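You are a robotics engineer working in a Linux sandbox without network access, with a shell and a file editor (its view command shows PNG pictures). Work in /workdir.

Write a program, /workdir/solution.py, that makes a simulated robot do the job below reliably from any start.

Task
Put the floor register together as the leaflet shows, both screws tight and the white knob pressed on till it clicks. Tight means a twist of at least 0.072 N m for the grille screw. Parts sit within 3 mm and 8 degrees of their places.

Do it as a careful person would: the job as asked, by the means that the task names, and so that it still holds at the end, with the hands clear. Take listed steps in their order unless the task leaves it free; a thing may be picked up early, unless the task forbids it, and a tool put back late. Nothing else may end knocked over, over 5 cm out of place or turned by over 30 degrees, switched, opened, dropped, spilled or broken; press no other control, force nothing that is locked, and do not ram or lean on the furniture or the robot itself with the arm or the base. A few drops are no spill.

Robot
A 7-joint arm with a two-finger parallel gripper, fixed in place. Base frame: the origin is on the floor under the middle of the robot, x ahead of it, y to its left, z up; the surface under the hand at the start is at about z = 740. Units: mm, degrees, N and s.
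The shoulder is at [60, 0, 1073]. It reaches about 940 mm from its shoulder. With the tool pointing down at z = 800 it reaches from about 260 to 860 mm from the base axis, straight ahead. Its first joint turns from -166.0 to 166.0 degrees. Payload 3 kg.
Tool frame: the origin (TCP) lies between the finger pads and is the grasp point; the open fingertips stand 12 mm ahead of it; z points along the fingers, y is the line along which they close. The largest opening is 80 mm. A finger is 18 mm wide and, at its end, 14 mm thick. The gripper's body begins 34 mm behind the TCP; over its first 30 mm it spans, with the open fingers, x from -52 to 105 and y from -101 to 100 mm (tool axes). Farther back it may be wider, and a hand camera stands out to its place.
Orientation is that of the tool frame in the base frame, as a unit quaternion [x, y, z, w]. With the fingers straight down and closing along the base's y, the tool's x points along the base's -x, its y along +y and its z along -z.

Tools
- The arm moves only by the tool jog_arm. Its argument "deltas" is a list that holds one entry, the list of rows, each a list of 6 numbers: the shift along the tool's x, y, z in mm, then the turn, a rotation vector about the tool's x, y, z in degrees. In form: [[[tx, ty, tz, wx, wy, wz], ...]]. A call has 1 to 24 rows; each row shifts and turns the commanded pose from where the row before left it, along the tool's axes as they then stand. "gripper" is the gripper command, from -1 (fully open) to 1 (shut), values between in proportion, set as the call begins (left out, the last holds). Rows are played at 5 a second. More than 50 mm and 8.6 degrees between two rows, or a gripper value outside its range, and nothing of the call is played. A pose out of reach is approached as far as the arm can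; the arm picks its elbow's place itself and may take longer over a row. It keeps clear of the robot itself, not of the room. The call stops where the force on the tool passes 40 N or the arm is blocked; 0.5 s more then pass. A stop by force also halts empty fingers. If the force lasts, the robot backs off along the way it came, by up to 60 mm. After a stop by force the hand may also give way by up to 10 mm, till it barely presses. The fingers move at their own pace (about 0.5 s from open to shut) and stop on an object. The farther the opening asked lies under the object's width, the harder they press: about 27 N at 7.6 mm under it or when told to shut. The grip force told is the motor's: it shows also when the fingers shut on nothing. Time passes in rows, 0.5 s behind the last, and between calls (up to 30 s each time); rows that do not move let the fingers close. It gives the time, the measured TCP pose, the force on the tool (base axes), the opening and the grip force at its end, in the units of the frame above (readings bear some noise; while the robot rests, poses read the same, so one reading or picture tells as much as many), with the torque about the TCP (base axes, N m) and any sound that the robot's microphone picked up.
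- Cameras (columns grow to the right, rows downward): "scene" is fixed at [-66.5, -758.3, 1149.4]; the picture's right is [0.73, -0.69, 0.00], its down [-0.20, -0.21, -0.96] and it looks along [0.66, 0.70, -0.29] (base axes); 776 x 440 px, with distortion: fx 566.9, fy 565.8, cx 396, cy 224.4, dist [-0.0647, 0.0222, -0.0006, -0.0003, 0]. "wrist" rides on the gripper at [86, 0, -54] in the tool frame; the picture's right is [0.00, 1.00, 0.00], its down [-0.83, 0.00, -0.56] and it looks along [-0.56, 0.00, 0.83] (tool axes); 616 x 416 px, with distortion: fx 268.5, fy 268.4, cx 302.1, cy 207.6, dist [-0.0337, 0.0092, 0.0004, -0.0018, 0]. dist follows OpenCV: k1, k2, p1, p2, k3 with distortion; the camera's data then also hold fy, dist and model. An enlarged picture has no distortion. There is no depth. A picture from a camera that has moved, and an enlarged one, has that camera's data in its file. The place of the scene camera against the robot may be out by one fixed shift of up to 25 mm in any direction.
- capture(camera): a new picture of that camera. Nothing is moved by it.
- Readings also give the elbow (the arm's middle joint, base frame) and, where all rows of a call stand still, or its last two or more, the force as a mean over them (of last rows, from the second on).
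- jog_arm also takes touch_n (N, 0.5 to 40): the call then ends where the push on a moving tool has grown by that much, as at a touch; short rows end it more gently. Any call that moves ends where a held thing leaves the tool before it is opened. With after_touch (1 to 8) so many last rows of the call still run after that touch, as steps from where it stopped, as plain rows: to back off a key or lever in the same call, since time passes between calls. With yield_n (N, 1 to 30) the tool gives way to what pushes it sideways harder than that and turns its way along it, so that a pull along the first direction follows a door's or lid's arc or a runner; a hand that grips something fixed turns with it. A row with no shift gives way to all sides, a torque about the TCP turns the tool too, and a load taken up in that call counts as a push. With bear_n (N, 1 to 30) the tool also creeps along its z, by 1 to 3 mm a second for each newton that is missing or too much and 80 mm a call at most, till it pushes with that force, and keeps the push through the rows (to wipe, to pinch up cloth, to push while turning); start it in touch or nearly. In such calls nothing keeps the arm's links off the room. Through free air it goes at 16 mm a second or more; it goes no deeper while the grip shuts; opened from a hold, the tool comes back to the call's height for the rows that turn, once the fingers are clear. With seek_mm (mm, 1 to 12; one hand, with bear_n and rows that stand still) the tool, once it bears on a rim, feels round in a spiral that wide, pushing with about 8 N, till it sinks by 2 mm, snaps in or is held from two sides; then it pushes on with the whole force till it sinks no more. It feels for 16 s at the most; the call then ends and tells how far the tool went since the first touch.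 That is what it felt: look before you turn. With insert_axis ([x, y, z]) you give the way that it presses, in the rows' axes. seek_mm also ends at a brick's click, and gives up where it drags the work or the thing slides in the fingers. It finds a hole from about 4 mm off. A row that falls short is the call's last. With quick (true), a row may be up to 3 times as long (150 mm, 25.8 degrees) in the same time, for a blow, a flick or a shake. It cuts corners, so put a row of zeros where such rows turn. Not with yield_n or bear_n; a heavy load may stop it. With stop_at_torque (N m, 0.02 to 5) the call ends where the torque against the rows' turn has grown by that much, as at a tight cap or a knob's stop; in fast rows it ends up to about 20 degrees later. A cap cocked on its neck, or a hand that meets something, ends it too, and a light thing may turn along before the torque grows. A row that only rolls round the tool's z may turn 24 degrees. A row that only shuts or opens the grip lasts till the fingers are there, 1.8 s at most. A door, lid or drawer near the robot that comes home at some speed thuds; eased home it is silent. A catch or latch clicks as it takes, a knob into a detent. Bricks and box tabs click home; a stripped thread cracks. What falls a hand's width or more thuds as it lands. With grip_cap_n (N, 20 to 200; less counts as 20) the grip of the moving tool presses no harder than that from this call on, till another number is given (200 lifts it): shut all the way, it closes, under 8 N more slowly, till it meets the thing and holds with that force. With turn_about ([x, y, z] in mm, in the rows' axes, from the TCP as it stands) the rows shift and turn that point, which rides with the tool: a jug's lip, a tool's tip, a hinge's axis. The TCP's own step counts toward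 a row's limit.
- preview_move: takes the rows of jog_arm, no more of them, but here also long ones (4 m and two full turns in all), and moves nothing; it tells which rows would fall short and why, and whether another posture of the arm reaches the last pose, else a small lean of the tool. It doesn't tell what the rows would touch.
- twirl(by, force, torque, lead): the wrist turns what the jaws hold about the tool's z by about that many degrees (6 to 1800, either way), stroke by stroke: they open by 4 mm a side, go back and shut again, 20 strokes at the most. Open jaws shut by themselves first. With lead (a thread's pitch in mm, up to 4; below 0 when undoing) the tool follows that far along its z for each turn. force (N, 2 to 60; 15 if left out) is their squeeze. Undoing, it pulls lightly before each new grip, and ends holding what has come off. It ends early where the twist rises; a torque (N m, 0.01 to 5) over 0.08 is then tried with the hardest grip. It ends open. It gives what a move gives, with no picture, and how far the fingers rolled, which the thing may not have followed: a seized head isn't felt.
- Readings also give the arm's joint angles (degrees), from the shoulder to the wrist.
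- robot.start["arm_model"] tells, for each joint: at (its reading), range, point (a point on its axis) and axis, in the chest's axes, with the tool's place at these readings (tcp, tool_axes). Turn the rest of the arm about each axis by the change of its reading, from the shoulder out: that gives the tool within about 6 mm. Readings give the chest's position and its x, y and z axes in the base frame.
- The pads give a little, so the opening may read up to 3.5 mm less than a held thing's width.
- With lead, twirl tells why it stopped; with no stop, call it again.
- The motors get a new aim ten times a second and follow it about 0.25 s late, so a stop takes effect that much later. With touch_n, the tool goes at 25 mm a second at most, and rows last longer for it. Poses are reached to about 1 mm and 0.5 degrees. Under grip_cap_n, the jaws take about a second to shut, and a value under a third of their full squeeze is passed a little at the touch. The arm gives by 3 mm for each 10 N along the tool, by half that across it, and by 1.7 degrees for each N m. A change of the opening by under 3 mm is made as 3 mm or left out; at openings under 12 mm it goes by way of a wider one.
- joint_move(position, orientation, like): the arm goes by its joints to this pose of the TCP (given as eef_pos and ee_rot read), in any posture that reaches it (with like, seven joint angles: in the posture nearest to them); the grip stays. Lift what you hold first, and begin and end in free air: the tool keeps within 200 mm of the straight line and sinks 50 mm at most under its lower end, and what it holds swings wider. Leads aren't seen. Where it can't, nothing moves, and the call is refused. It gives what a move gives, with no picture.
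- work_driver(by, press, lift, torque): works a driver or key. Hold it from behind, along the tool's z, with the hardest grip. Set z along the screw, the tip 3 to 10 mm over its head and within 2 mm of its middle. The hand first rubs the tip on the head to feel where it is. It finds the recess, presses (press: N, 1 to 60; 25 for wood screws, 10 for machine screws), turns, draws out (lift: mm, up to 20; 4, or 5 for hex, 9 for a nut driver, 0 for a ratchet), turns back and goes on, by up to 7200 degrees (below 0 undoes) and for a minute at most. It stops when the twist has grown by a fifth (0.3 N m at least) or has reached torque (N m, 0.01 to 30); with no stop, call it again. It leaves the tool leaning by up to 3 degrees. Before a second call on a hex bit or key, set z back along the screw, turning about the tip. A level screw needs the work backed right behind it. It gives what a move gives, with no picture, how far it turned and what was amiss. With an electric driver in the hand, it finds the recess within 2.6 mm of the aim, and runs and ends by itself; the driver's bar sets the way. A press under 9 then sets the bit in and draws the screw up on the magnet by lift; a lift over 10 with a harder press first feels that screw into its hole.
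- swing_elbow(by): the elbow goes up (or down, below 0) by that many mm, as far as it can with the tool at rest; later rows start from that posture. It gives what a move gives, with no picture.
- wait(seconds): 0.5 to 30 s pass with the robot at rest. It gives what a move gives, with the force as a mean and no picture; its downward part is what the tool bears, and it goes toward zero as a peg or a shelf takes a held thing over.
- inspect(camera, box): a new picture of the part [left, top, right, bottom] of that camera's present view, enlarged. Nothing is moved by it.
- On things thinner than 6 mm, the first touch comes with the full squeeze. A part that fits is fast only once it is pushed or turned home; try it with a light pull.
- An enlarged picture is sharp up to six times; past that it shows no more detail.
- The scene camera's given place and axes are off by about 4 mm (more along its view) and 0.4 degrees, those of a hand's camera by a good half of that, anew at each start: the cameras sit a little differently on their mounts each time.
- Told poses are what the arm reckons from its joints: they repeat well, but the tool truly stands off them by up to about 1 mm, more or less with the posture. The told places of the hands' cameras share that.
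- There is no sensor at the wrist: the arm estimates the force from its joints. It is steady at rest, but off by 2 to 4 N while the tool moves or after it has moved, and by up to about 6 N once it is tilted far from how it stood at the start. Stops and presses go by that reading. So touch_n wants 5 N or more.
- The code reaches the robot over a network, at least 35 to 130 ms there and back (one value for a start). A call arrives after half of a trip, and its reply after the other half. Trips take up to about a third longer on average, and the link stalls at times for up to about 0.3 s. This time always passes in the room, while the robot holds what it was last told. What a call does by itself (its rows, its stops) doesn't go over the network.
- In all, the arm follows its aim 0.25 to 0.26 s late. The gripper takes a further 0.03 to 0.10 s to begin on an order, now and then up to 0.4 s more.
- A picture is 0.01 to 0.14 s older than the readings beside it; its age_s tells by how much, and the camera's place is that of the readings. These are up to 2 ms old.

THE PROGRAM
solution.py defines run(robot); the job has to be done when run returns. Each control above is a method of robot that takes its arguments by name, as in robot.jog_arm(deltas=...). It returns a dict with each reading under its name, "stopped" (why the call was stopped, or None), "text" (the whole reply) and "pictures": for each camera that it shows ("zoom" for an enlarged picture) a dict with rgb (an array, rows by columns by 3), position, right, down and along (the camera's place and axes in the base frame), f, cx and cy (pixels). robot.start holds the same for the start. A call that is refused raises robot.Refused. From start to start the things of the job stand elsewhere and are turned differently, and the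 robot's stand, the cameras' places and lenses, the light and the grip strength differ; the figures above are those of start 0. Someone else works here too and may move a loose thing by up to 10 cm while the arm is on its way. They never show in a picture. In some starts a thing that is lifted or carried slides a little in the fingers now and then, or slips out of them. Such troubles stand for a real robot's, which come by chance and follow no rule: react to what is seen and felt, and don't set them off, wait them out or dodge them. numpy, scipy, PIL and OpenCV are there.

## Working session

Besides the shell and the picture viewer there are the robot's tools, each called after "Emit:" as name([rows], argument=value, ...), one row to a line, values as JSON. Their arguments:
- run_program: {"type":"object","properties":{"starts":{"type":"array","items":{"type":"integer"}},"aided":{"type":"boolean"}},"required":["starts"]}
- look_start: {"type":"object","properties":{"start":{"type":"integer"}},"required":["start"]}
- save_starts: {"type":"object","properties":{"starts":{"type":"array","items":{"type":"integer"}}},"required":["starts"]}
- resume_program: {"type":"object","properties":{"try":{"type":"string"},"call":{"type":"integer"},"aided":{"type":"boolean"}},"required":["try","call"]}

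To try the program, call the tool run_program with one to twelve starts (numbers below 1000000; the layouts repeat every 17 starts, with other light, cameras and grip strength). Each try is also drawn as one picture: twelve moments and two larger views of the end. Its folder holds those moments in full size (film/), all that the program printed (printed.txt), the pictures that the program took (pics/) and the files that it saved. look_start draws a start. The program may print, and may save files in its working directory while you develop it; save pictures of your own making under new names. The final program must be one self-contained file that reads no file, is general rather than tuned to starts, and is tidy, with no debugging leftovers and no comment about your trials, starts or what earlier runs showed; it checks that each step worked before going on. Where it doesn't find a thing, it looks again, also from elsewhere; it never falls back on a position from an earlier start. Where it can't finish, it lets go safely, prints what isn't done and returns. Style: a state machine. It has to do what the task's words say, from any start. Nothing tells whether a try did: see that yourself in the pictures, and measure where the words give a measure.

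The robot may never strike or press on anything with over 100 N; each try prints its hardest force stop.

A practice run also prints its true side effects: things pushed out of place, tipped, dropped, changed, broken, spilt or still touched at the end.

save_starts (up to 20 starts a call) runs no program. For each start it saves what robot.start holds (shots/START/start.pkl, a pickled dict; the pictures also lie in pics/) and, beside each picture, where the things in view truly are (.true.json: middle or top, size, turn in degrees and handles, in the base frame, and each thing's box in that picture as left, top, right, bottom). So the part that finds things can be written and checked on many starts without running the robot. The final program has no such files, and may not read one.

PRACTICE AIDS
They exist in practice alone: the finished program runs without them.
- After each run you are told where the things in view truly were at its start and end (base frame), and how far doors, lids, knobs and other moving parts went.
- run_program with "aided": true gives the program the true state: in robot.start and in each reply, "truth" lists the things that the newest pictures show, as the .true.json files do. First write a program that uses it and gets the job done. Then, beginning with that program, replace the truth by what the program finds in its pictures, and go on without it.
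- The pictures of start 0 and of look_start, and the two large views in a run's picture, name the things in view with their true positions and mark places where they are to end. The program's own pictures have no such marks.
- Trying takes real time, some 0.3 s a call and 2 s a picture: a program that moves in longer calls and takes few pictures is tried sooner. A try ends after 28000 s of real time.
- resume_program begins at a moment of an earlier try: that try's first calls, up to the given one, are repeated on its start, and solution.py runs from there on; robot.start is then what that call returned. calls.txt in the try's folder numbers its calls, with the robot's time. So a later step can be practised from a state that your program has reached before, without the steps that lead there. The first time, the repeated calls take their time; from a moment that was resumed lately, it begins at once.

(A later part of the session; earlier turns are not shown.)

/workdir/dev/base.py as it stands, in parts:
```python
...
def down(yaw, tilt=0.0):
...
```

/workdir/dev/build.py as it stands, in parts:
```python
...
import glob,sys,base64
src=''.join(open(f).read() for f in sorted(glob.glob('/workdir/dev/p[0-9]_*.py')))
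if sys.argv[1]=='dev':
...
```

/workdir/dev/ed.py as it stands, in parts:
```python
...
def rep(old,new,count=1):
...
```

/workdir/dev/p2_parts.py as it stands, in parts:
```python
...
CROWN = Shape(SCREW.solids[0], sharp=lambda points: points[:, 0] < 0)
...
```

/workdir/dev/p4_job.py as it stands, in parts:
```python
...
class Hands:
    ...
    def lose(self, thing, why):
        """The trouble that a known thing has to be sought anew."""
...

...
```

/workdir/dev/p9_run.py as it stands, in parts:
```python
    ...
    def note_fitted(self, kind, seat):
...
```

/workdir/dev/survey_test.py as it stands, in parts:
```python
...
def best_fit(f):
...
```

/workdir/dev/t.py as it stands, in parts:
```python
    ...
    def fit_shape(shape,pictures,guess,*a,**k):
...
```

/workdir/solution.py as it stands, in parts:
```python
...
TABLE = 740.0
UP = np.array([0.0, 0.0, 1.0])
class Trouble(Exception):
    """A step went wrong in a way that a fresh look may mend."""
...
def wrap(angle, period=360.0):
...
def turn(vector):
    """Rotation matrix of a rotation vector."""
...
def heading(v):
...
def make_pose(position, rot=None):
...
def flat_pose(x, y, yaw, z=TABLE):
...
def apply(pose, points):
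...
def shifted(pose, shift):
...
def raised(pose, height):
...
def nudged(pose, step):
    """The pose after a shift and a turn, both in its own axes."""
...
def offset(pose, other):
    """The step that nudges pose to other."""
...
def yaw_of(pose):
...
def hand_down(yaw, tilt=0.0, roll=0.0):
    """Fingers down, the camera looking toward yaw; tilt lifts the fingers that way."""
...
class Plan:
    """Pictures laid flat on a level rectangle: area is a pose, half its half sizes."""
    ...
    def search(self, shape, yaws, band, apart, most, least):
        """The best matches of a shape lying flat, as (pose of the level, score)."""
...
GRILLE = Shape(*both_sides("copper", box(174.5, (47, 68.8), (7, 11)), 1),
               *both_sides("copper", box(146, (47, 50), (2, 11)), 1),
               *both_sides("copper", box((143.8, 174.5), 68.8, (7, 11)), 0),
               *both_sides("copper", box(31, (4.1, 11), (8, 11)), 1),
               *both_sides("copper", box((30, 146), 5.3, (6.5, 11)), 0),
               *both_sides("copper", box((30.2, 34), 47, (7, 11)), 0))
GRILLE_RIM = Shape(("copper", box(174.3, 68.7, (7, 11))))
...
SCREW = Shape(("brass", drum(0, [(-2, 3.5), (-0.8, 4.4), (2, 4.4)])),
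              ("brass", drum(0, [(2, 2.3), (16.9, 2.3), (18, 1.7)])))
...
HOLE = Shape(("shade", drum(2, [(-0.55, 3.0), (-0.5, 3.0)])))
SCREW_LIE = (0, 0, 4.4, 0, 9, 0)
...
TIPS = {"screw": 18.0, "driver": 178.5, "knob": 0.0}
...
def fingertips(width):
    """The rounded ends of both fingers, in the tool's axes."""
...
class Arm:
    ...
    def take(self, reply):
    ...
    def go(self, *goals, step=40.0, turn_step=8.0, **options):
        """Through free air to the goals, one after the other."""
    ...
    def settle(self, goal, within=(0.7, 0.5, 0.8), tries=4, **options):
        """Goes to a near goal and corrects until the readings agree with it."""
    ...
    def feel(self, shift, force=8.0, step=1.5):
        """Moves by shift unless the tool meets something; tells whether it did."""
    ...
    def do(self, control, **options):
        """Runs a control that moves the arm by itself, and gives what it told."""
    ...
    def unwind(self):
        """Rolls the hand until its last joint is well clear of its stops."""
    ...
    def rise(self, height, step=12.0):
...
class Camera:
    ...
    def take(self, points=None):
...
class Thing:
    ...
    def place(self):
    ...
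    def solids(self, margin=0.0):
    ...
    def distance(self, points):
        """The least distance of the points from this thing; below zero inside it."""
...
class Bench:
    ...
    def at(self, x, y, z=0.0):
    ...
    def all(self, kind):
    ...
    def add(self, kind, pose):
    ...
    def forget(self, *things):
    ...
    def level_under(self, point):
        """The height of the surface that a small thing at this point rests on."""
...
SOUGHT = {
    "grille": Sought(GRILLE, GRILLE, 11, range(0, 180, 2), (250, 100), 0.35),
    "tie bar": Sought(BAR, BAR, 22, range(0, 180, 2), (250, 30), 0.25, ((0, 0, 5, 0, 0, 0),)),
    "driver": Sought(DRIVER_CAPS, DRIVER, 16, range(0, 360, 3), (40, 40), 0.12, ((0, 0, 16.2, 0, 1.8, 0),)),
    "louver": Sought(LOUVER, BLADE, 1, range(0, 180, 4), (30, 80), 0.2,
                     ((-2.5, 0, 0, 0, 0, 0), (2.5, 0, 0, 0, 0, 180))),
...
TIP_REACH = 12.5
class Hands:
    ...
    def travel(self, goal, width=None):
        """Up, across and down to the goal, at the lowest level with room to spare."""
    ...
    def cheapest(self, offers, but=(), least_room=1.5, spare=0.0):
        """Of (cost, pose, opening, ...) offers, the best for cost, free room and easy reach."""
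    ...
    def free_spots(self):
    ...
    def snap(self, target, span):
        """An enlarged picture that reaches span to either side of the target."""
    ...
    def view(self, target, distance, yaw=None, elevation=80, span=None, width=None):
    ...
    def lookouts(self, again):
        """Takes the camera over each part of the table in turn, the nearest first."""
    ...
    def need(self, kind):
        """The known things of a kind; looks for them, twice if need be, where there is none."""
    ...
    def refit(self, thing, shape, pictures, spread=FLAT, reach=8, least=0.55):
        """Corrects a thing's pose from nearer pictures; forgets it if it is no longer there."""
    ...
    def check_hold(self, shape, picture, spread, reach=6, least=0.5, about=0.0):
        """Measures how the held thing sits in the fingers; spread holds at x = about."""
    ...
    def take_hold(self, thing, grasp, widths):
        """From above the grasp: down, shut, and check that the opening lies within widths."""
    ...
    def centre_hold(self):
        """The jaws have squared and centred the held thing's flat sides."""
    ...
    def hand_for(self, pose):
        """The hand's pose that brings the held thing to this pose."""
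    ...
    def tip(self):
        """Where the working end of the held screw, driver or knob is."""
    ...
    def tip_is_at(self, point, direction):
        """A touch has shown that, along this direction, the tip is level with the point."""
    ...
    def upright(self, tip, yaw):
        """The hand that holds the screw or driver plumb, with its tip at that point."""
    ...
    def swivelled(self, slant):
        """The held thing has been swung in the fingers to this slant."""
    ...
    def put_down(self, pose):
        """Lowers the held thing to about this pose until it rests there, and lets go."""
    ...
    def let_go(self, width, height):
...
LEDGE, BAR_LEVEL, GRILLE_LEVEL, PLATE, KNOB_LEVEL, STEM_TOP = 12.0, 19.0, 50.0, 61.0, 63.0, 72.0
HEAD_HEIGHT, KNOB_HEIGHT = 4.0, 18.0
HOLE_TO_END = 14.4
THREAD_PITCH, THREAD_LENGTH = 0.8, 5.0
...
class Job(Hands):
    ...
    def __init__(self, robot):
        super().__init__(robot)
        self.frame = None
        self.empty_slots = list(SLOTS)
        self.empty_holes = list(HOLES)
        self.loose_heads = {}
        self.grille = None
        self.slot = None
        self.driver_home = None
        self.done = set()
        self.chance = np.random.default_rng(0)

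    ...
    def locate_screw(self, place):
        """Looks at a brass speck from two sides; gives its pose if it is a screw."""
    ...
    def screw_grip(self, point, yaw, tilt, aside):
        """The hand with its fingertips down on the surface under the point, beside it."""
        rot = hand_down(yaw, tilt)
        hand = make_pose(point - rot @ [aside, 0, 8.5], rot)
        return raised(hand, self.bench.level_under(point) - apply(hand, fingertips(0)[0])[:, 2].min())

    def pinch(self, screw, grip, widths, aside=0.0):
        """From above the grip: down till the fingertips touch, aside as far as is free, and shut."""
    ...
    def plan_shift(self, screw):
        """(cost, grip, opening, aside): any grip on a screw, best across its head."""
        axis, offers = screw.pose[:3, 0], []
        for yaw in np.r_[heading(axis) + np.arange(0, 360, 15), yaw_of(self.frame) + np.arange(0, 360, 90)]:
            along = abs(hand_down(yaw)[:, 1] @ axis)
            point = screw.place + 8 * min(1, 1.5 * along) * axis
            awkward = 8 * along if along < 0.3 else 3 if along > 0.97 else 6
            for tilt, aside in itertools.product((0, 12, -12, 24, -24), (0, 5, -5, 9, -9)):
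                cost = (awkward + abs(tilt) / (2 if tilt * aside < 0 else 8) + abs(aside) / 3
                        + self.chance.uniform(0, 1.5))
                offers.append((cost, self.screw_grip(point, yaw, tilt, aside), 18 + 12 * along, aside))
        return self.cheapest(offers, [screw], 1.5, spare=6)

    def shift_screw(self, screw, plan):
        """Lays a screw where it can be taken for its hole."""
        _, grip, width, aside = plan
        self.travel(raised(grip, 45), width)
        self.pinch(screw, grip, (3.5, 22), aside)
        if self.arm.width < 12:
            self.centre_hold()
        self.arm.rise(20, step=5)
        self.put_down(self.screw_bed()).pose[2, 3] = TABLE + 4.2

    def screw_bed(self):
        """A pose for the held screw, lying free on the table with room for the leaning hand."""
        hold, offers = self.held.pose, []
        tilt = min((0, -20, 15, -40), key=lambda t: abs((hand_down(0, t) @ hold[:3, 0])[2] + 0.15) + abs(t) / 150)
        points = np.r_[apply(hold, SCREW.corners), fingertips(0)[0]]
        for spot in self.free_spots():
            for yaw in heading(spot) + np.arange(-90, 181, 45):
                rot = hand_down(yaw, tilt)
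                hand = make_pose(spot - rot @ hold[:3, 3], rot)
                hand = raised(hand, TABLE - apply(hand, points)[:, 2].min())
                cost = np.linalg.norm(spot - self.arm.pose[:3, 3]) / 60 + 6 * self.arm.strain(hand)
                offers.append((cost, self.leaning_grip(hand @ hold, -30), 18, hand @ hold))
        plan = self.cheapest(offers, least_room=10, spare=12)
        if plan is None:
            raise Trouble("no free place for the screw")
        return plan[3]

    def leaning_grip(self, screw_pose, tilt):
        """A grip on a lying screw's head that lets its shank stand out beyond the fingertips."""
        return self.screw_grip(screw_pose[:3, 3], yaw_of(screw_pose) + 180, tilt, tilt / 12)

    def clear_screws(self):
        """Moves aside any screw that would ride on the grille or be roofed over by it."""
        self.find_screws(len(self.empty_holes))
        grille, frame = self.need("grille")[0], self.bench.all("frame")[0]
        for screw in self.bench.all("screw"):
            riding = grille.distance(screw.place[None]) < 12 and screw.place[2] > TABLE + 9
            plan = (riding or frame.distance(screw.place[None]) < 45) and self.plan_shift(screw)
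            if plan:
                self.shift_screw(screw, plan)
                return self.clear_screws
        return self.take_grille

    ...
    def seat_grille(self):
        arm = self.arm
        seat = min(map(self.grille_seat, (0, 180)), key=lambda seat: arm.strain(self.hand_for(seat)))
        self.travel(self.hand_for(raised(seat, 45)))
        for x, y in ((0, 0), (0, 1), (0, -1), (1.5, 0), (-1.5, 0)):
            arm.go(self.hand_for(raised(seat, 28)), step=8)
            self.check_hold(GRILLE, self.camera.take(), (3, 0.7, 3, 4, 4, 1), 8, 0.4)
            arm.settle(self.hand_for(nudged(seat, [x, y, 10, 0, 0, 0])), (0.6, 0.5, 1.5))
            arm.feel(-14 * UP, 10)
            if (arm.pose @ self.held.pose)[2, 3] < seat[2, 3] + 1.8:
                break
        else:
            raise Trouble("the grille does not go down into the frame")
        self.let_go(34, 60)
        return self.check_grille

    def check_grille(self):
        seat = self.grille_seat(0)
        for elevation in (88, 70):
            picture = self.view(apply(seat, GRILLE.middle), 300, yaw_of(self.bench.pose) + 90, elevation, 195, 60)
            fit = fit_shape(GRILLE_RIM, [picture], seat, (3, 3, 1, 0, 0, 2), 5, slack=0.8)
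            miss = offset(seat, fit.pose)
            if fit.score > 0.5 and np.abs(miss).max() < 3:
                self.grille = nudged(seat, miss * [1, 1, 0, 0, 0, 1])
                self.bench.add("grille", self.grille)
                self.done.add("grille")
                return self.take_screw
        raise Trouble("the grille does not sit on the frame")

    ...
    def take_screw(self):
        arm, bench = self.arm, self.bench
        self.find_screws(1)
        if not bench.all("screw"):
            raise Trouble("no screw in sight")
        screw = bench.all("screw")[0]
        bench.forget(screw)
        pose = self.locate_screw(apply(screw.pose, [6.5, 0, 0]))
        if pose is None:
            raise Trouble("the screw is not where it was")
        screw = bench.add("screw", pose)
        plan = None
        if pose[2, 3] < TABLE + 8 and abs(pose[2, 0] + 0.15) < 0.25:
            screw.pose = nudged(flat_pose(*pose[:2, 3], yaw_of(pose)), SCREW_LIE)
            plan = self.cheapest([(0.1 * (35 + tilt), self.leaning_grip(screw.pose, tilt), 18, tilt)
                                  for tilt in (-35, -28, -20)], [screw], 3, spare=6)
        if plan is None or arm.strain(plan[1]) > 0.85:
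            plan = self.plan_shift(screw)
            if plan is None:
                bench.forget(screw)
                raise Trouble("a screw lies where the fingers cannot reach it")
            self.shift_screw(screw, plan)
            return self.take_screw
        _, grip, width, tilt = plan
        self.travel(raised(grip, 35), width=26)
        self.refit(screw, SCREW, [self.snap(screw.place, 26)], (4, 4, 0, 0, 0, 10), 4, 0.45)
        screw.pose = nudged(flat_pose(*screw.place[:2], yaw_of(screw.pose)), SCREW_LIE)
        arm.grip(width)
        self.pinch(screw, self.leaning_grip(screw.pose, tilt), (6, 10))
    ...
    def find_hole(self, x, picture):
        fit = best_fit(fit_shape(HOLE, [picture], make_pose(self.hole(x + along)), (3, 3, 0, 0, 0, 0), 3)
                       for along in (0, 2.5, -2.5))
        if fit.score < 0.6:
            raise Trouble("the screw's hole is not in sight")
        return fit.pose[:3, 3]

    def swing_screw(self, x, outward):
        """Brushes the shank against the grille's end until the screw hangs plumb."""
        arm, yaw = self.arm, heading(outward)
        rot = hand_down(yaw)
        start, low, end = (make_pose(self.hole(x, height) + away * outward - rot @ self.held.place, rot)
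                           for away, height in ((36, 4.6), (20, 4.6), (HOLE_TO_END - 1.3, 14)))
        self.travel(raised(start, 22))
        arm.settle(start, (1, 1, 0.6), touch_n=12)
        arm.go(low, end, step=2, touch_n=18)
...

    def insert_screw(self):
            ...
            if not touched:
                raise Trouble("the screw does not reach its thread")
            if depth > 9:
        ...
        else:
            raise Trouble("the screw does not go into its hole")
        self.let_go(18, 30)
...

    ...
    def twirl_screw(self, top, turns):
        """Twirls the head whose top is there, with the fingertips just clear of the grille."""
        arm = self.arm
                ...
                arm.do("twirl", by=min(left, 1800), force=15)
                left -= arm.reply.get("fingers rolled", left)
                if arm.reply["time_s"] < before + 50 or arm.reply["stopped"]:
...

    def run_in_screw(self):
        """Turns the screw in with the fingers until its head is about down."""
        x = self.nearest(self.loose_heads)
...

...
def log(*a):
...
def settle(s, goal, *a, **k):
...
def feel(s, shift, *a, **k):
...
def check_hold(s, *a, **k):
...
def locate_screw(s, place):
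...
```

```bash
cd /workdir; cat > dev/p6_screws.py <<'EOF'
    # -- loose screws

    def find_screws(self, count):
        sought, bench = SOUGHT["screw"], self.bench
        for again in (False, True):
            for x, y in self.lookouts(again) if len(bench.all("screw")) < count else ():
                tiles = [self.snap(bench.at(x, y + along), 230) for along in (-140, 70)]
                hiders = [solid for thing in bench.things for solid in thing.solids(3)[:2]
                          if thing.kind in ("frame", "leaflet", "driver", "louver", "screw", "head")]
                plan = Plan(tiles, nudged(bench.pose, [np.clip(x, -340, 330), -15, sought.level, 0, 0, 0]),
                            (220, 250), 1, hiders)
                for pose, _ in plan.search(sought.mark, sought.yaws, 5, sought.apart, 3, sought.least):
                    screw = self.locate_screw(apply(pose, [6.5, 0, sought.level]))
                    if screw is not None and all(
                            thing.distance(screw[None, :3, 3]) > 2 for thing in bench.all("screw")):
                        bench.add("screw", screw)
                    if len(bench.all("screw")) >= count:
                        return

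    def screw_grip(self, point, yaw, tilt, aside):
        """The hand with its fingertips down on the surface under the point, beside it."""
        rot = hand_down(yaw, tilt)
        hand = make_pose(point - rot @ [aside, 0, 8.5], rot)
        return raised(hand, self.bench.level_under(point) - apply(hand, fingertips(0)[0])[:, 2].min())

    def plan_shift(self, screw):
        """(cost, grip, opening, aside): any grip on a screw, best across its head."""
        axis, offers = screw.pose[:3, 0], []
        for yaw in np.r_[heading(axis) + np.arange(0, 360, 15), yaw_of(self.frame) + np.arange(0, 360, 90)]:
            along = abs(hand_down(yaw)[:, 1] @ axis)
            point = screw.place + 8 * min(1, 1.5 * along) * axis
            awkward = 8 * along if along < 0.3 else 3 if along > 0.97 else 6
            for tilt, aside in itertools.product((0, 12, -12, 24, -24), (0, 5, -5, 9, -9)):
                cost = (awkward + abs(tilt) / (2 if tilt * aside < 0 else 8) + abs(aside) / 3
                        + 8 * (hand_down(yaw, tilt)[:, 2] @ axis) ** 8 + self.chance.uniform(0, 1.5))
                offers.append((cost, self.screw_grip(point, yaw, tilt, aside), 18 + 12 * along, aside))
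        return self.cheapest(offers, [screw], 1.5, spare=6)

    def shift_screw(self, screw, plan):
        """Lays a screw where it can be taken for its hole."""
        _, grip, width, aside = plan
        self.travel(raised(grip, 45), width)
        self.pinch(screw, grip, (2, 22), aside)
        if self.arm.width < 12:
            self.centre_hold()
        self.arm.rise(20, step=5)
        self.put_down(self.screw_bed())

    def screw_bed(self):
        """A pose for the held screw, lying free on the table with room for the leaning hand."""
        hold, offers = self.held.pose, []
        tilt = min((0, -20, 15, -40), key=lambda t: abs((hand_down(0, t) @ hold[:3, 0])[2] + 0.15) + abs(t) / 150)
        points = np.r_[apply(hold, SCREW.corners), fingertips(0)[0]]
        for spot in self.free_spots():
            for yaw in heading(spot) + np.arange(-90, 181, 45):
                rot = hand_down(yaw, tilt)
                hand = make_pose(spot - rot @ hold[:3, 3], rot)
                hand = raised(hand, TABLE - apply(hand, points)[:, 2].min())
                cost = np.linalg.norm(spot - self.arm.pose[:3, 3]) / 60 + 6 * self.arm.strain(hand)
                offers.append((cost, self.leaning_grip(hand @ hold, -30), 18, hand @ hold))
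        plan = self.cheapest(offers, least_room=10, spare=12)
        if plan is None:
            raise Trouble("no free place for the screw")
        return plan[3]

    def leaning_grip(self, screw_pose, tilt):
        """A grip on a lying screw's head that lets its shank stand out beyond the fingertips."""
        return self.screw_grip(screw_pose[:3, 3], yaw_of(screw_pose) + 180, tilt, tilt / 12)

    def clear_screws(self):
        """Moves aside any screw that would ride on the grille or be roofed over by it."""
        self.find_screws(len(self.empty_holes))
        grille, frame = self.need("grille")[0], self.bench.all("frame")[0]
        for screw in self.bench.all("screw"):
            riding = grille.distance(screw.place[None]) < 12 and screw.place[2] > TABLE + 9
            plan = (riding or frame.distance(screw.place[None]) < 45) and self.plan_shift(screw)
            if plan:
                return self.shift_screw(screw, plan)
        return self.take_grille

    # -- grille

    def plan_grille(self, grille):
        offers = []
        for end, roll in itertools.product((0, 180), (0, 3, -3, 6, -6, 9, -9, 13, -13)):
            hold = make_pose([0, 0, 16], hand_down(end, 0, roll))
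            strain = min(self.arm.strain(self.grille_seat(way) @ hold) for way in (0, 180))
            offers.append((abs(roll) / 2 + 6 * strain ** 2, grille.pose @ hold, 34, hold))
        return self.cheapest(offers, [grille])

    def take_grille(self):
        grille = self.need("grille")[0]
        side = heading(grille.place) + wrap(yaw_of(grille.pose) + 90 - heading(grille.place), 180)
        picture = self.view(apply(grille.pose, GRILLE.middle), 260, side, 85, span=195, width=60)
        self.refit(grille, GRILLE_RIM, [picture], (8, 8, 1.5, 0, 0, 8))
        plan = self.plan_grille(grille)
        if plan is None:
            raise self.lose(grille, "the grille does not lie handy")
        _, grasp, width, hold = plan
        self.travel(raised(grasp, 60), width)
        self.refit(grille, GRILLE, [self.camera.take()], (2, 2, 1, 0, 0, 0.5), 4, 0.4)
        self.take_hold(grille, grille.pose @ hold, (18, 25))
        self.centre_hold((0, 0, 9))
        self.arm.rise(30, step=3)
        return self.seat_grille

    def grille_seat(self, way):
        return nudged(self.frame, [0, 0, GRILLE_LEVEL, 0, 0, way])

    def seat_grille(self):
        arm = self.arm
        seat = min(map(self.grille_seat, (0, 180)), key=lambda seat: arm.strain(self.hand_for(seat)))
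        self.travel(self.hand_for(raised(seat, 45)))
        for x, y in ((0, 0), (0, 1), (0, -1), (1.5, 0), (-1.5, 0)):
            arm.go(self.hand_for(raised(seat, 28)), step=8)
            self.check_hold(GRILLE, self.camera.take(), (3, 0.7, 3, 4, 4, 1), 8, 0.28)
            arm.settle(self.hand_for(nudged(seat, [x, y, 10, 0, 0, 0])), (0.6, 0.5, 1.5))
            arm.feel(-14 * UP, 10)
            if (arm.pose @ self.held.pose)[2, 3] < seat[2, 3] + 1.8:
                break
        else:
            raise Trouble("the grille does not go down into the frame")
        self.let_go(34, 60)
        self.note_fitted("grille", self.grille_seat(0))

    def check_grille(self):
        grille, seat = self.bench.all("grille")[0], self.grille_seat(0)
        for elevation in (88, 70):
            picture = self.view(apply(seat, GRILLE.middle), 300, yaw_of(self.bench.pose) + 90, elevation, 195, 60)
            fit = fit_shape(GRILLE_RIM, [picture], seat, (3, 3, 1, 0, 0, 2), 5, slack=0.8)
            miss = offset(seat, fit.pose)
            if fit.score > 0.5 and np.abs(miss).max() < 3:
                self.grille = grille.pose = nudged(seat, miss * [1, 1, 0, 0, 0, 1])
                return self.take_screw
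        self.done.remove("grille")
        raise self.lose(grille, "the grille does not sit on the frame")

    # -- screws into their holes

    def hole(self, x, height=0.0):
        return apply(self.grille, [x, 0, PLATE - GRILLE_LEVEL + height])

    def proud(self, x):
        """How far the head in this hole has yet to go down."""
        return self.loose_heads[x][2] - self.hole(x, HEAD_HEIGHT)[2]

    def take_screw(self):
        arm, bench = self.arm, self.bench
        self.find_screws(1)
        if not bench.all("screw"):
            self.stray = Thing("screw", bench.pose)
            raise Trouble("no screw in sight")
        screw = bench.all("screw")[-1]
        pose = self.locate_screw(apply(screw.pose, [6.5, 0, 0]))
        if pose is None:
            raise self.lose(screw, "the screw is not where it was")
        screw.pose, plan = pose, None
        if pose[2, 3] < TABLE + 8 and abs(pose[2, 0] + 0.15) < 0.25:
            screw.pose = nudged(flat_pose(*pose[:2, 3], yaw_of(pose)), SCREW_LIE)
            plan = self.cheapest([(0.1 * (35 + tilt), self.leaning_grip(screw.pose, tilt), 18, tilt)
                                  for tilt in (-35, -28, -20)], [screw], 3, spare=6)
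        if plan is None or arm.strain(plan[1]) > 0.85:
            plan = self.plan_shift(screw)
            if plan is None:
                raise self.lose(screw, "a screw lies where the fingers cannot reach it")
            return self.shift_screw(screw, plan)
        _, grip, width, tilt = plan
        self.travel(raised(grip, 35), width=26)
        self.refit(screw, SCREW, [self.snap(screw.place, 26)], (4, 4, 0, 0, 0, 10), 4, 0.45)
        screw.pose = nudged(flat_pose(*screw.place[:2], yaw_of(screw.pose)), SCREW_LIE)
        arm.grip(width)
        self.pinch(screw, self.leaning_grip(screw.pose, tilt), (6, 10))
        self.centre_hold()
        arm.rise(20, step=5)
        return self.insert_screw

    def nearest(self, holes):
        return min(holes, key=lambda x: np.linalg.norm(self.hole(x) - self.arm.pose[:3, 3]))

    def find_hole(self, x, picture):
        fit = best_fit(fit_shape(HOLE, [picture], make_pose(self.hole(x + along)), (3, 3, 0, 0, 0, 0), 3)
                       for along in (0, 2.5, -2.5))
        if fit.score < 0.6:
            raise Trouble("the screw's hole is not in sight")
        return fit.pose[:3, 3]

    def swing_screw(self, x, outward):
        """Brushes the shank against the grille's end until the screw hangs plumb."""
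        arm, yaw = self.arm, heading(outward)
        rot = hand_down(yaw)
        start, low, end = (make_pose(self.hole(x, height) + away * outward - rot @ self.held.place, rot)
                           for away, height in ((36, 4.6), (20, 4.6), (HOLE_TO_END - 1.3, 14)))
        self.travel(shifted(start, 10 * outward + 22 * UP))
        arm.settle(start, (1, 1, 0.6), touch_n=12)
        arm.go(low, end, step=2, touch_n=18)
        self.swivelled(0)
        self.tip_is_at(self.find_hole(x, self.snap(self.hole(x), 18)) + HOLE_TO_END * outward, outward)
        arm.go(shifted(arm.aim, 2 * outward), shifted(arm.aim, 2 * outward + 14 * UP), step=4)

    def insert_screw(self):
        arm, x = self.arm, self.nearest(self.empty_holes)
        outward = np.sign(x) * self.grille[:3, 0]
        self.swing_screw(x, outward)
        yaw, mouth, spread = heading(outward), self.hole(x), (2.5, 0.7, 0.3, 0, 8, 2)
        for miss in (0, 0, 1, -1, 2, -2):
            arm.go(self.upright(mouth + 9 * UP, yaw), step=5)
            picture = self.snap(mouth + 8 * UP, 26)
            self.check_hold(SCREW, picture, spread, 4, 0.72, TIPS["screw"])
            mouth = self.find_hole(x, picture)
            arm.settle(self.upright(mouth + 2.5 * UP + miss * outward, yaw), (0.4, 0.4, 1))
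            touched = arm.feel(-17 * UP, 5, step=1)
            depth = mouth[2] - self.tip()[2]
            log("depth", depth, self.tip() - mouth)
            if not touched:
                raise Trouble("the screw does not reach its thread")
            if depth > 9:
                break
            if depth < 2.5:
                self.tip_is_at(mouth, UP)
                spread = (0.3, 0.7, 2.5, 0, 8, 2)
        else:
            raise Trouble("the screw does not go into its hole")
        self.let_go(18, 30)
        return self.note_screw(x, mouth + (HEAD_HEIGHT + THREAD_LENGTH) * UP)

    def note_screw(self, x, top):
        """A screw stands in this hole, the top of its head there."""
        self.stray = None
        self.empty_holes.remove(x)
        self.loose_heads[x] = top
        self.heads[x] = self.bench.add("head", make_pose(self.hole(x)))
        return self.run_in_screw

    def miss_screw(self, x):
        """The trouble that this hole is empty again."""
        self.empty_holes.append(x)
        self.bench.forget(self.heads.pop(x))
        self.stray = Thing("screw", make_pose(self.loose_heads.pop(x)))
        return Trouble("a screw is not seen in its hole")

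    def measure_head(self, place):
        """The top of the head of the screw that stands in the hole at this place, or None."""
        mouth = np.r_[place[:2], TABLE + PLATE]
        for aside in (0, 60):
            picture = self.view(mouth + 6 * UP, 130, heading(mouth) + aside, 45, span=26, width=30)
            fit = best_fit(fit_shape(CROWN, [picture], make_pose(mouth + height * UP, turn([0, 90, 0])),
                                     (3, 0.5, 0.5, 0, 0, 0), 3) for height in (2, 4.5, 7))
            if fit.score > 0.78:
                return fit.pose[:3, 3] + 2 * UP
        return None

    def twirl_screw(self, top, turns):
        """Twirls the head whose top is there, with the fingertips just clear of the grille."""
        arm = self.arm
        hand = make_pose([*top[:2], TABLE + PLATE + TIP_REACH], hand_down(heading(top) + 45))
        self.travel(raised(hand, 30), width=24)
        arm.settle(raised(hand, 14), (0.5, 0.5, 1))
        arm.feel(-17 * UP, 6)
        if arm.pose[2, 3] < hand[2, 3] + 2.5:
            arm.rise(2.5)
            left = 360 * turns
            while left > 150:
                before = arm.reply["time_s"]
                arm.do("twirl", by=min(left, 1800), force=15)
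                left -= arm.reply.get("fingers rolled", left)
                if arm.reply["time_s"] < before + 50 or arm.reply["stopped"]:
                    break
            arm.grip(24)
        arm.rise(30)
        arm.unwind()

    def run_in_screw(self):
        """Turns the screw in with the fingers until its head is about down."""
        x = max(self.loose_heads, key=self.proud)
        for _ in range(3):
            if self.proud(x) > 2.4:
                self.twirl_screw(self.loose_heads[x], (self.proud(x) - 1.2) / THREAD_PITCH)
                top = self.measure_head(self.loose_heads[x])
                if top is None:
                    raise self.miss_screw(x)
                self.loose_heads[x] = top

EOF
python3 - <<'E'
import sys; sys.path.insert(0,'/workdir/dev')
from ed import *
rep('''        self.loose_heads = {}
        self.driver_home''','''        self.heads, self.loose_heads = {}, {}
        self.driver_home''')
E
python3 dev/build.py dev; python3 -m pyflakes solution.py 2>&1 | head; cat dev/t.py | head -80; cat dev/survey_test.py; grep -n "twirl" runs/044_start138/log.txt | cut -c1-420 | head
```

```text
2449 lines
python3.13: No module named pyflakes
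"""offline harness"""
import pickle,glob,json,os,sys,time
import numpy as np
np.set_printoptions(precision=2,suppress=True,linewidth=170)
open('/workdir/tmp/all.py','w').write(''.join(open(_f).read() for _f in sorted(glob.glob('/workdir/dev/p[0-9]_*.py')))); exec(compile(open('/workdir/tmp/all.py').read(),'/workdir/tmp/all.py','exec'))
def told_cam(c): return make_pose(c['position'],Rotation.from_matrix(np.stack([c['right'],c['down'],c['along']],1)).as_matrix())
def data(s):
    d=pickle.load(open(f'/workdir/runs/019_start{s}/data.pkl','rb'))
    for l in d['log']:
        l['shot']=dict(l['cam'],rgb=cv2.imdecode(l['jpg'],1)); l['hand']=make_pose(l['eef'],Rotation.from_quat(l['rot']).as_matrix())
    return d
def loadshot(f):
    c=json.load(open(f.replace('.png','.json'))); c['rgb']=cv2.imread(f)[:,:,::-1].copy(); return c
def draw(pic,rgb,shape,pose,im=None,col=(0,255,0),sc=1,hiders=()):
    if im is None: im=cv2.resize(rgb[:,:,::-1],None,fx=sc,fy=sc,interpolation=cv2.INTER_CUBIC)
    for tone,pts,px,n in shape.outline(pic,pose,list(hiders)):
        for p in (px+.5)*sc-.5: im[int(round(p[1])),int(round(p[0]))]=col
    return im
def sheet(ims,cols,f='/workdir/tmp/a.png',sc=1,flip=True):
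    h=max(i.shape[0] for i in ims);w=max(i.shape[1] for i in ims)
    M=np.zeros(((len(ims)+cols-1)//cols*h,cols*w,3),np.uint8)
    for k,i in enumerate(ims): M[k//cols*h:k//cols*h+i.shape[0],k%cols*w:k%cols*w+i.shape[1]]=i[::-1,::-1] if flip else i
    cv2.imwrite(f,M if sc==1 else cv2.resize(M,None,fx=sc,fy=sc,interpolation=cv2.INTER_AREA))
def fp(p): return np.r_[p[:3,3],yaw_of(p)]
def calibrate(shot,mount,width):
    tips=Shape(*[('dark',apply(inverse(mount),t)) for t in fingertips(width)],sharp=lambda p:(lambda q:(abs(q[:,1])<width/2+8)&(q[:,2]>-6))(apply(mount,p)))
    p=Picture(shot,np.eye(4)); f=fit_shape(tips,[p],np.eye(4),(3,3,4,0,0,.3),3,slack=.25)
    return mount@inverse(f.pose),f,p,tips
def prep(s):
    d=data(s); L=d['log']; M0=inverse(L[0]['hand'])@told_cam(L[0]['cam'])
    l=[l for l in L if l['tag']=='tile'][0]; M,f,_,_=calibrate(l['shot'],M0,l['width'])
    F=[t for t in d['truth'] if t['name']=='register frame'][0]; F0=flat_pose(*F['centre'][:2],F['yaw'])
    for l in L: l['pic']=Picture(l['shot'],l['hand']@M,hiders=[apply(l['hand'],c) for c in finger_solids(l['width'])])
    p=L[1]['pic']; g=apply(F0,np.stack(np.meshgrid(np.arange(-450,450,10.),np.arange(-250,100,10.),[0]),-1).reshape(-1,3)); px=p.project(g); px=px[p.shows(px)]
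    tint=[float(np.median(sample(h,px))) for h in p.hues()]
    for l in L: l['pic'].tint=tint
    d['F']=F0; d['M']=M; d['tag']=lambda t:[l for l in L if l['tag']==t]; d['T']=lambda n:[t for t in d['truth'] if t['name']==n]
    return d
NOM=make_pose([86,0,-54],np.array([[0,1,0],[-.8273,0,-.5618],[-.5618,0,.8273]]).T)
def state(f):
    if pickle.load(open(f,'rb'))['bench'] is None: return None
    S=pickle.load(open(f,'rb')); job=Job.__new__(Job); vars(job).update(S['st'])
    job.bench=Bench(S['bench'][0]); job.bench.things=[Thing(*t) for t in S['bench'][1]]; job.held=S['held'] and Thing(*S['held'])
    job.arm=Arm.__new__(Arm); job.arm.aim=job.arm.pose=S['aim']; job.arm.shoulder=S['shoulder']; job.arm.width=30
    job.camera=Camera.__new__(Camera); vars(job.camera).update(S['cam']); return job
def pic(job,f,w):
    c=loadshot(f); hand=told_cam(c)@inverse(NOM); return Picture(c,hand@job.camera.mount,job.camera.tint,[apply(hand,q) for q in finger_solids(w)])
def show(job): print([(t.kind,*apply(inverse(job.bench.pose),t.place)[:2].round().astype(int).tolist(),round(wrap(yaw_of(t.pose)-yaw_of(job.bench.pose)))) for t in job.bench.things[2:]])
_fit=fit_shape
def verbose():
    global fit_shape
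    def fit_shape(shape,pictures,guess,*a,**k):
        f=_fit(shape,pictures,guess,*a,**k); print('  fit',next((k for k,v in globals().items() if v is shape),'?'),offset(guess,f.pose),round(f.score,2),f.count,fp(f.pose)); return f
def takes(run):
    run=glob.glob(f'/workdir/runs/{run:03d}_*')[0] if isinstance(run,int) else run
    T=pickle.load(open(run+'/takes.pkl','rb')); out=[]
    files=[f for f in sorted(glob.glob(run+'/pics/*.png'),key=lambda f:int(os.path.basename(f).split('_')[0])) if 'scene' not in f and not os.path.basename(f).startswith('000')]
    for t,f in zip(T,files[-len(T):]):
        c=loadshot(f); p=Picture(c,t['pose'],t['tint'],t['hiders']); p.rgb=c['rgb']; p.file=f
        for k in ('call','hand','width','mount','who','step'): setattr(p,k,t[k])
        out.append(p)
    return out
def truth(start):
    seen={}
    for f in glob.glob(f'/workdir/shots/{start%17}/pics/*.true.json'):
        j=json.load(open(f)); j=j if isinstance(j,list) else j.get('things',j)
        for t in j: seen[(t['name'],tuple(np.round(t.get('centre',t.get('top')))))]=t
    return list(seen.values())
def tone_im(p,name): return np.dstack([np.clip(p.tone(name)*160+60,0,255).astype(np.uint8)]*3)
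def measure(make,x0,cases,spread=FLAT,reach=3,rounds=4,slack=.4,prior=2.0,hiders=()):
    """cases: (pictures, pose). Alternates pose fits and a joint linear step on the dimensions."""
    x=np.array(x0,float); poses=[c[1] for c in cases]; free=np.flatnonzero(spread); n=len(x)
    for r in range(rounds):
        shape=make(*x); H=np.eye(n)/prior**2; g=(np.array(x0)-x)/prior**2; scores=[]
        for i,(pics,_) in enumerate(cases):
            f=_fit(shape,pics,poses[i],spread,reach,hiders,slack); poses[i]=pose=f.pose; scores.append(round(f.score,2)); J=[];R=[];W=[]
            for p in pics:
                sc=p.pixels_per_mm(apply(pose,shape.middle)); placed=shape.placed(pose)
                idx=[k for k,(t,_) in enumerate(shape.solids) if t]
                for tone,pts,px,nm in shape.outline(p,pose,list(hiders)):
exec(open('/workdir/dev/t.py').read())
cv2.setNumThreads(1)
NAMES={'grille':'floor grille','tie bar':'tie bar','driver':'cross screwdriver','louver':'louver','knob':'slide knob','block':'screw block'}
MID={'driver':77}
KINDS=sys.argv[1].split(',') if len(sys.argv)>1 else list(NAMES)
_b=best_fit
def best_fit(f):
    global LAST
    LAST=_b(f); return LAST
SC=[]
def fit_shape(shape,*a,**k):
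    f=_fit(shape,*a,**k); SC.append(f); return f
def one(sd):
  s,d=sd; T=takes(d); res=[]
  for again in (False,True):
    job=lastjob(d); S=[p for p in T if p.who=='run' and p.step[1]==again]
    if len(S)<3: continue
    cache=f'/workdir/tmp/leaf{s}_{again}.pkl'
    if os.path.exists(cache): job.bench.add('leaflet',pickle.load(open(cache,'rb')))
    else: job.find_leaflet(S); pickle.dump(job.bench.all('leaflet')[0].pose,open(cache,'wb'))
    out=f'{s} {again:d}'
    for kind,count in job.wanted().items():
        tr=[t for t in things(s) if t['name']==NAMES[kind]]
        if kind not in KINDS:
            if kind in('grille','tie bar','driver','louver'):
                for t in tr: job.bench.add(kind,nudged(flat_pose(*t['centre'][:2],t['yaw']),[-MID.get(kind,0),0,{'tie bar':5,'driver':16}.get(kind,0),0,0,0]))
            continue
        SC.clear(); job.find(kind,count,S)
        errs=[]; good=[]
        for th in job.bench.all(kind):
            if not tr: continue
            c=apply(th.pose,[MID.get(kind,0),0,0]); t=min(tr,key=lambda t:np.linalg.norm(c[:2]-t['centre'][:2])); e=np.linalg.norm(c[:2]-t['centre'][:2])
            if kind=='louver' and abs(wrap(t['yaw']-yaw_of(th.pose)))>10: e+=1000
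            errs.append(e)
        good=[f.score for f in SC if any(f.pose is th.pose for th in job.bench.all(kind))]
        bad=[f.score for f in SC if not any(f.pose is th.pose for th in job.bench.all(kind))]
        out+=f' | {kind} {len(job.bench.all(kind))}/{count}({len(tr)}) ok {min(good,default=0):.2f} rest {max(bad,default=0):.2f} {np.round(sorted(errs)[-2:]) if errs and max(errs)>5 else ""}'
    res.append(out)
  return res
import multiprocessing as mp
things(0)
with mp.Pool(2) as P:
    for r in P.imap(one,collected()): print('\n'.join(r),flush=True)
207:[310 604s]     twirl {'by': 1800, 'force': 15} -> None  [543.6 -12.6 813.5] F [-0.2  0.6  0. ] w 15.2  ... mean force: [-0.37, 0.85, -0.2] | torque: [0.1, -0.02, 0.13] | finger_force: 0.1 | joint angles: [45.1, 25.9, -41.7, 137.7, 38.6, 27.9, 118.7] | fingers rolled: 1270.0 | strokes: 8
208:[311 669s]     twirl {'by': np.float64(980.0), 'force': 15} -> None  [543.3 -12.8 814.3] F [-0.5  0.7 -1.3] w 15.6  ... mean force: [-0.5, 0.93, -1.43] | torque: [0.01, -0.03, 0.04] | finger_force: 0.0 | joint angles: [22.1, 19.7, -21.0, 139.5, 16.0, 23.2, 37.0] | fingers rolled: 980.0 | strokes: 7
246:[376 849s]     twirl {'by': 1800, 'force': 15} -> None  [544.4 313.4 813.6] F [-0.8  1.1 -2.2] w 15.4  ... mean force: [-0.99, 0.15, -1.51] | torque: [0.04, -0.08, 0.02] | finger_force: 0.1 | joint angles: [64.0, 33.5, -30.3, 119.4, 29.8, 34.8, 118.9] | stops so far: 1, the hardest at 40 N | fingers rolled: 1080.0 | strokes: 7
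247:[377 916s]     twirl {'by': np.float64(1170.0), 'force': 15} -> None  [544.4 313.3 815.4] F [-2.3  0.8 -2.9] w 15.6  ... mean force: [-1.9, 0.71, -2.45] | torque: [-0.06, -0.24, 0.16] | finger_force: 0.0 | joint angles: [66.3, 34.3, -33.0, 118.9, 32.6, 36.6, 118.7] | stops so far: 1, the hardest at 40 N | fingers rolled: 1080.0 | strokes: 7
```

```bash
cd /workdir; sed -n 80,120p dev/t.py; cat dev/ev.sh dev/lg.sh; cat dev/x_knob.py; nproc; free -g
```

```text
                for tone,pts,px,nm in shape.outline(p,pose,list(hiders)):
                    k=min(idx,key=lambda k:np.abs(depth_in(p.hull(placed[k])[0],p.flatten(apply(pose,pts)))).mean())
                    gaps,falls=find_edges(p.tone(tone),px,nm,max(2,1.5*sc),1.5); fl=p.flatten(apply(pose,pts)); d0=depth_in(p.hull(placed[k])[0],fl)
                    cols=[(depth_in(p.hull(make(*(x+.05*np.eye(n)[j])).placed(pose)[k])[0],fl)-d0)*p.focal[0]/.05/sc for j in range(n)]
                    cols+=[((p.project(apply(nudged(pose,.01*np.eye(6)[j]),pts))-px)*nm).sum(1)*100/sc for j in free]
                    J.append(np.stack(cols,1)); R.append(gaps/sc); W.append(np.clip(falls/.3-.2,0,1)/(1+(gaps/sc/.8)**2)**2)
            J,R,W=map(np.concatenate,(J,R,W)); A=(J.T*W)@J; b=J.T@(W*R); D=np.linalg.inv(A[n:,n:]+np.diag(np.array(spread,float)[free]**-2))
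            H+=A[:n,:n]-A[:n,n:]@D@A[n:,:n]; g+=b[:n]-A[:n,n:]@D@b[n:]
        x+=np.linalg.solve(H,g); print(r,x,scores)
    return x,poses
def collected():
    out=[]
    for d in sorted(glob.glob('/workdir/runs/04[23]_start*')):
        s=int(d.split('start')[1])
        if s==124: continue
        job=state(sorted(glob.glob(d+'/state*.pkl'),key=lambda f:int(f.split('state')[1][:-4]))[-1]) if len(glob.glob(d+'/state*.pkl'))>1 else None
        out.append((s,d))
    return out
def lastjob(d): return state(sorted(glob.glob(d+'/state*.pkl'),key=lambda f:int(f.split('state')[1][:-4]))[-1])
ALL={}
def things(s):
    if not ALL:
        for k in range(17): ALL[k]=truth(k)
        for f in glob.glob('/workdir/runs/04[23]_start*/truth.pkl'): ALL[int(f.split('start')[1].split('/')[0])%17]+=pickle.load(open(f,'rb'))
        for k in range(17):
            try: ALL[k]+=pickle.load(open(f'/workdir/runs/019_start{k}/data.pkl','rb'))['truth']
            except Exception: pass
            u=[]
            for t in ALL[k]:
                if 'centre' in t and not any(v['name']==t['name'] and np.linalg.norm(np.subtract(v['centre'],t['centre']))<15 for v in u): u.append(t)
            ALL[k]=u
    return ALL[s%17]
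def before(d,call):
    n=max(k for k in (int(os.path.basename(f)[5:-4]) for f in glob.glob(d+'/state*.pkl')) if k<call)
    return n,state(f'{d}/state{n}.pkl')
def rundirs(*rs): return [d for r in rs for d in sorted(glob.glob(f'/workdir/runs/{r:03d}_start*'))]
#!/bin/bash
# events of a batch
for d in /workdir/runs/$(printf %03d $1)_start${2:-*}; do s=${d##*start}; echo "== $s"; W=300 /workdir/dev/lg.sh $1:$s | grep "left the tool\|passed its limit\|thud\|STEP\|TROUBLE\|Traceback\|Error" | awk '/STEP/{st=$4;next} /PRINT/{next} /TROUBLE.*arm stopped/{next} {print st, $0}' | sed 's/the commanded pose is now the measured one//; s/(the readings are from after the stop)//; s/jog_arm//; s/the force on the tool passed its limit at/LIMIT/; s/the held thing left the tool/LEFT/; s/stopped in//; s/ TROUBLE [a-z_]*//; s/  */ /g' | head -${N:-9} | cut -c1-${C:-140}; done
#!/bin/bash
# lg.sh run[:start] [pattern]
r=${1%%:*}; s=''; [[ $1 == *:* ]] && s=start${1##*:}
d=$(ls -d /workdir/runs/$(printf %03d $r)_${s:-*} | head -1)
grep -v "find d\|find_leaflet d" $d/log.txt | cut -c1-${W:-200} | sed 's/  */ /g; s/\[ /[/g; s/the force on the tool changed by as much as was asked; the commanded pose now lies on the row.s line, as far along as the tool got/touch/' | grep "${2:-.}"
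def run(robot):
    robot=Spy(robot); job=Job(robot); job.find_frame(); job.survey(); arm=job.arm; rng=np.random.default_rng(int(time.time()*1000)%100000); R=[]
    def true(): return [t for t in DBG['truth'] if t['name']=='slide knob']
    knob=job.bench.all('knob')[0]; job.bench.forget(knob); place=knob.place+9*UP
    g=job.bench.all('grille')[0]; spots=sorted(job.free_spots(),key=lambda s:np.linalg.norm(s-job.bench.at(250,-30))); yaw=heading(place)
    try:
      for k in range(5):
        t=35
        grasp=make_pose(place+(7 if k<4 else 7)*UP,hand_down(yaw,t))
        job.travel(raised(grasp,50),width=40); arm.feel(-50*UP,8,5); arm.grip(0); arm.rise(40)
        spot=spots[0]+UP*(24 if k!=1 else 40) if k<3 else apply(g.pose,[rng.uniform(-100,100),rng.uniform(0,30),11+32])
        y=heading(spot)+rng.uniform(-10,60)
        job.travel(make_pose(spot+5*UP,hand_down(y,-40))); arm.grip(40); arm.rise(40); arm.rest(2)
        DBG['step']=('knob',k); place=spot*[1,1,0]+[0,0,750]
        for aside,el in ((0,88),(50,60),(-50,60)):
            job.view(place,200,heading(place)+aside,el,span=90 if el>80 else 40,width=80)
            if true(): place=np.array(true()[0]['centre'],float)
        R.append((k,true())); log(k,true()); pickle.dump(R,open('truth.pkl','wb')); yaw=y
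    except Exception: log(traceback.format_exc())
2
               total        used        free      shared  buff/cache   available
Mem:               3           0           3           0           0           3
Swap:              0           0           0
```

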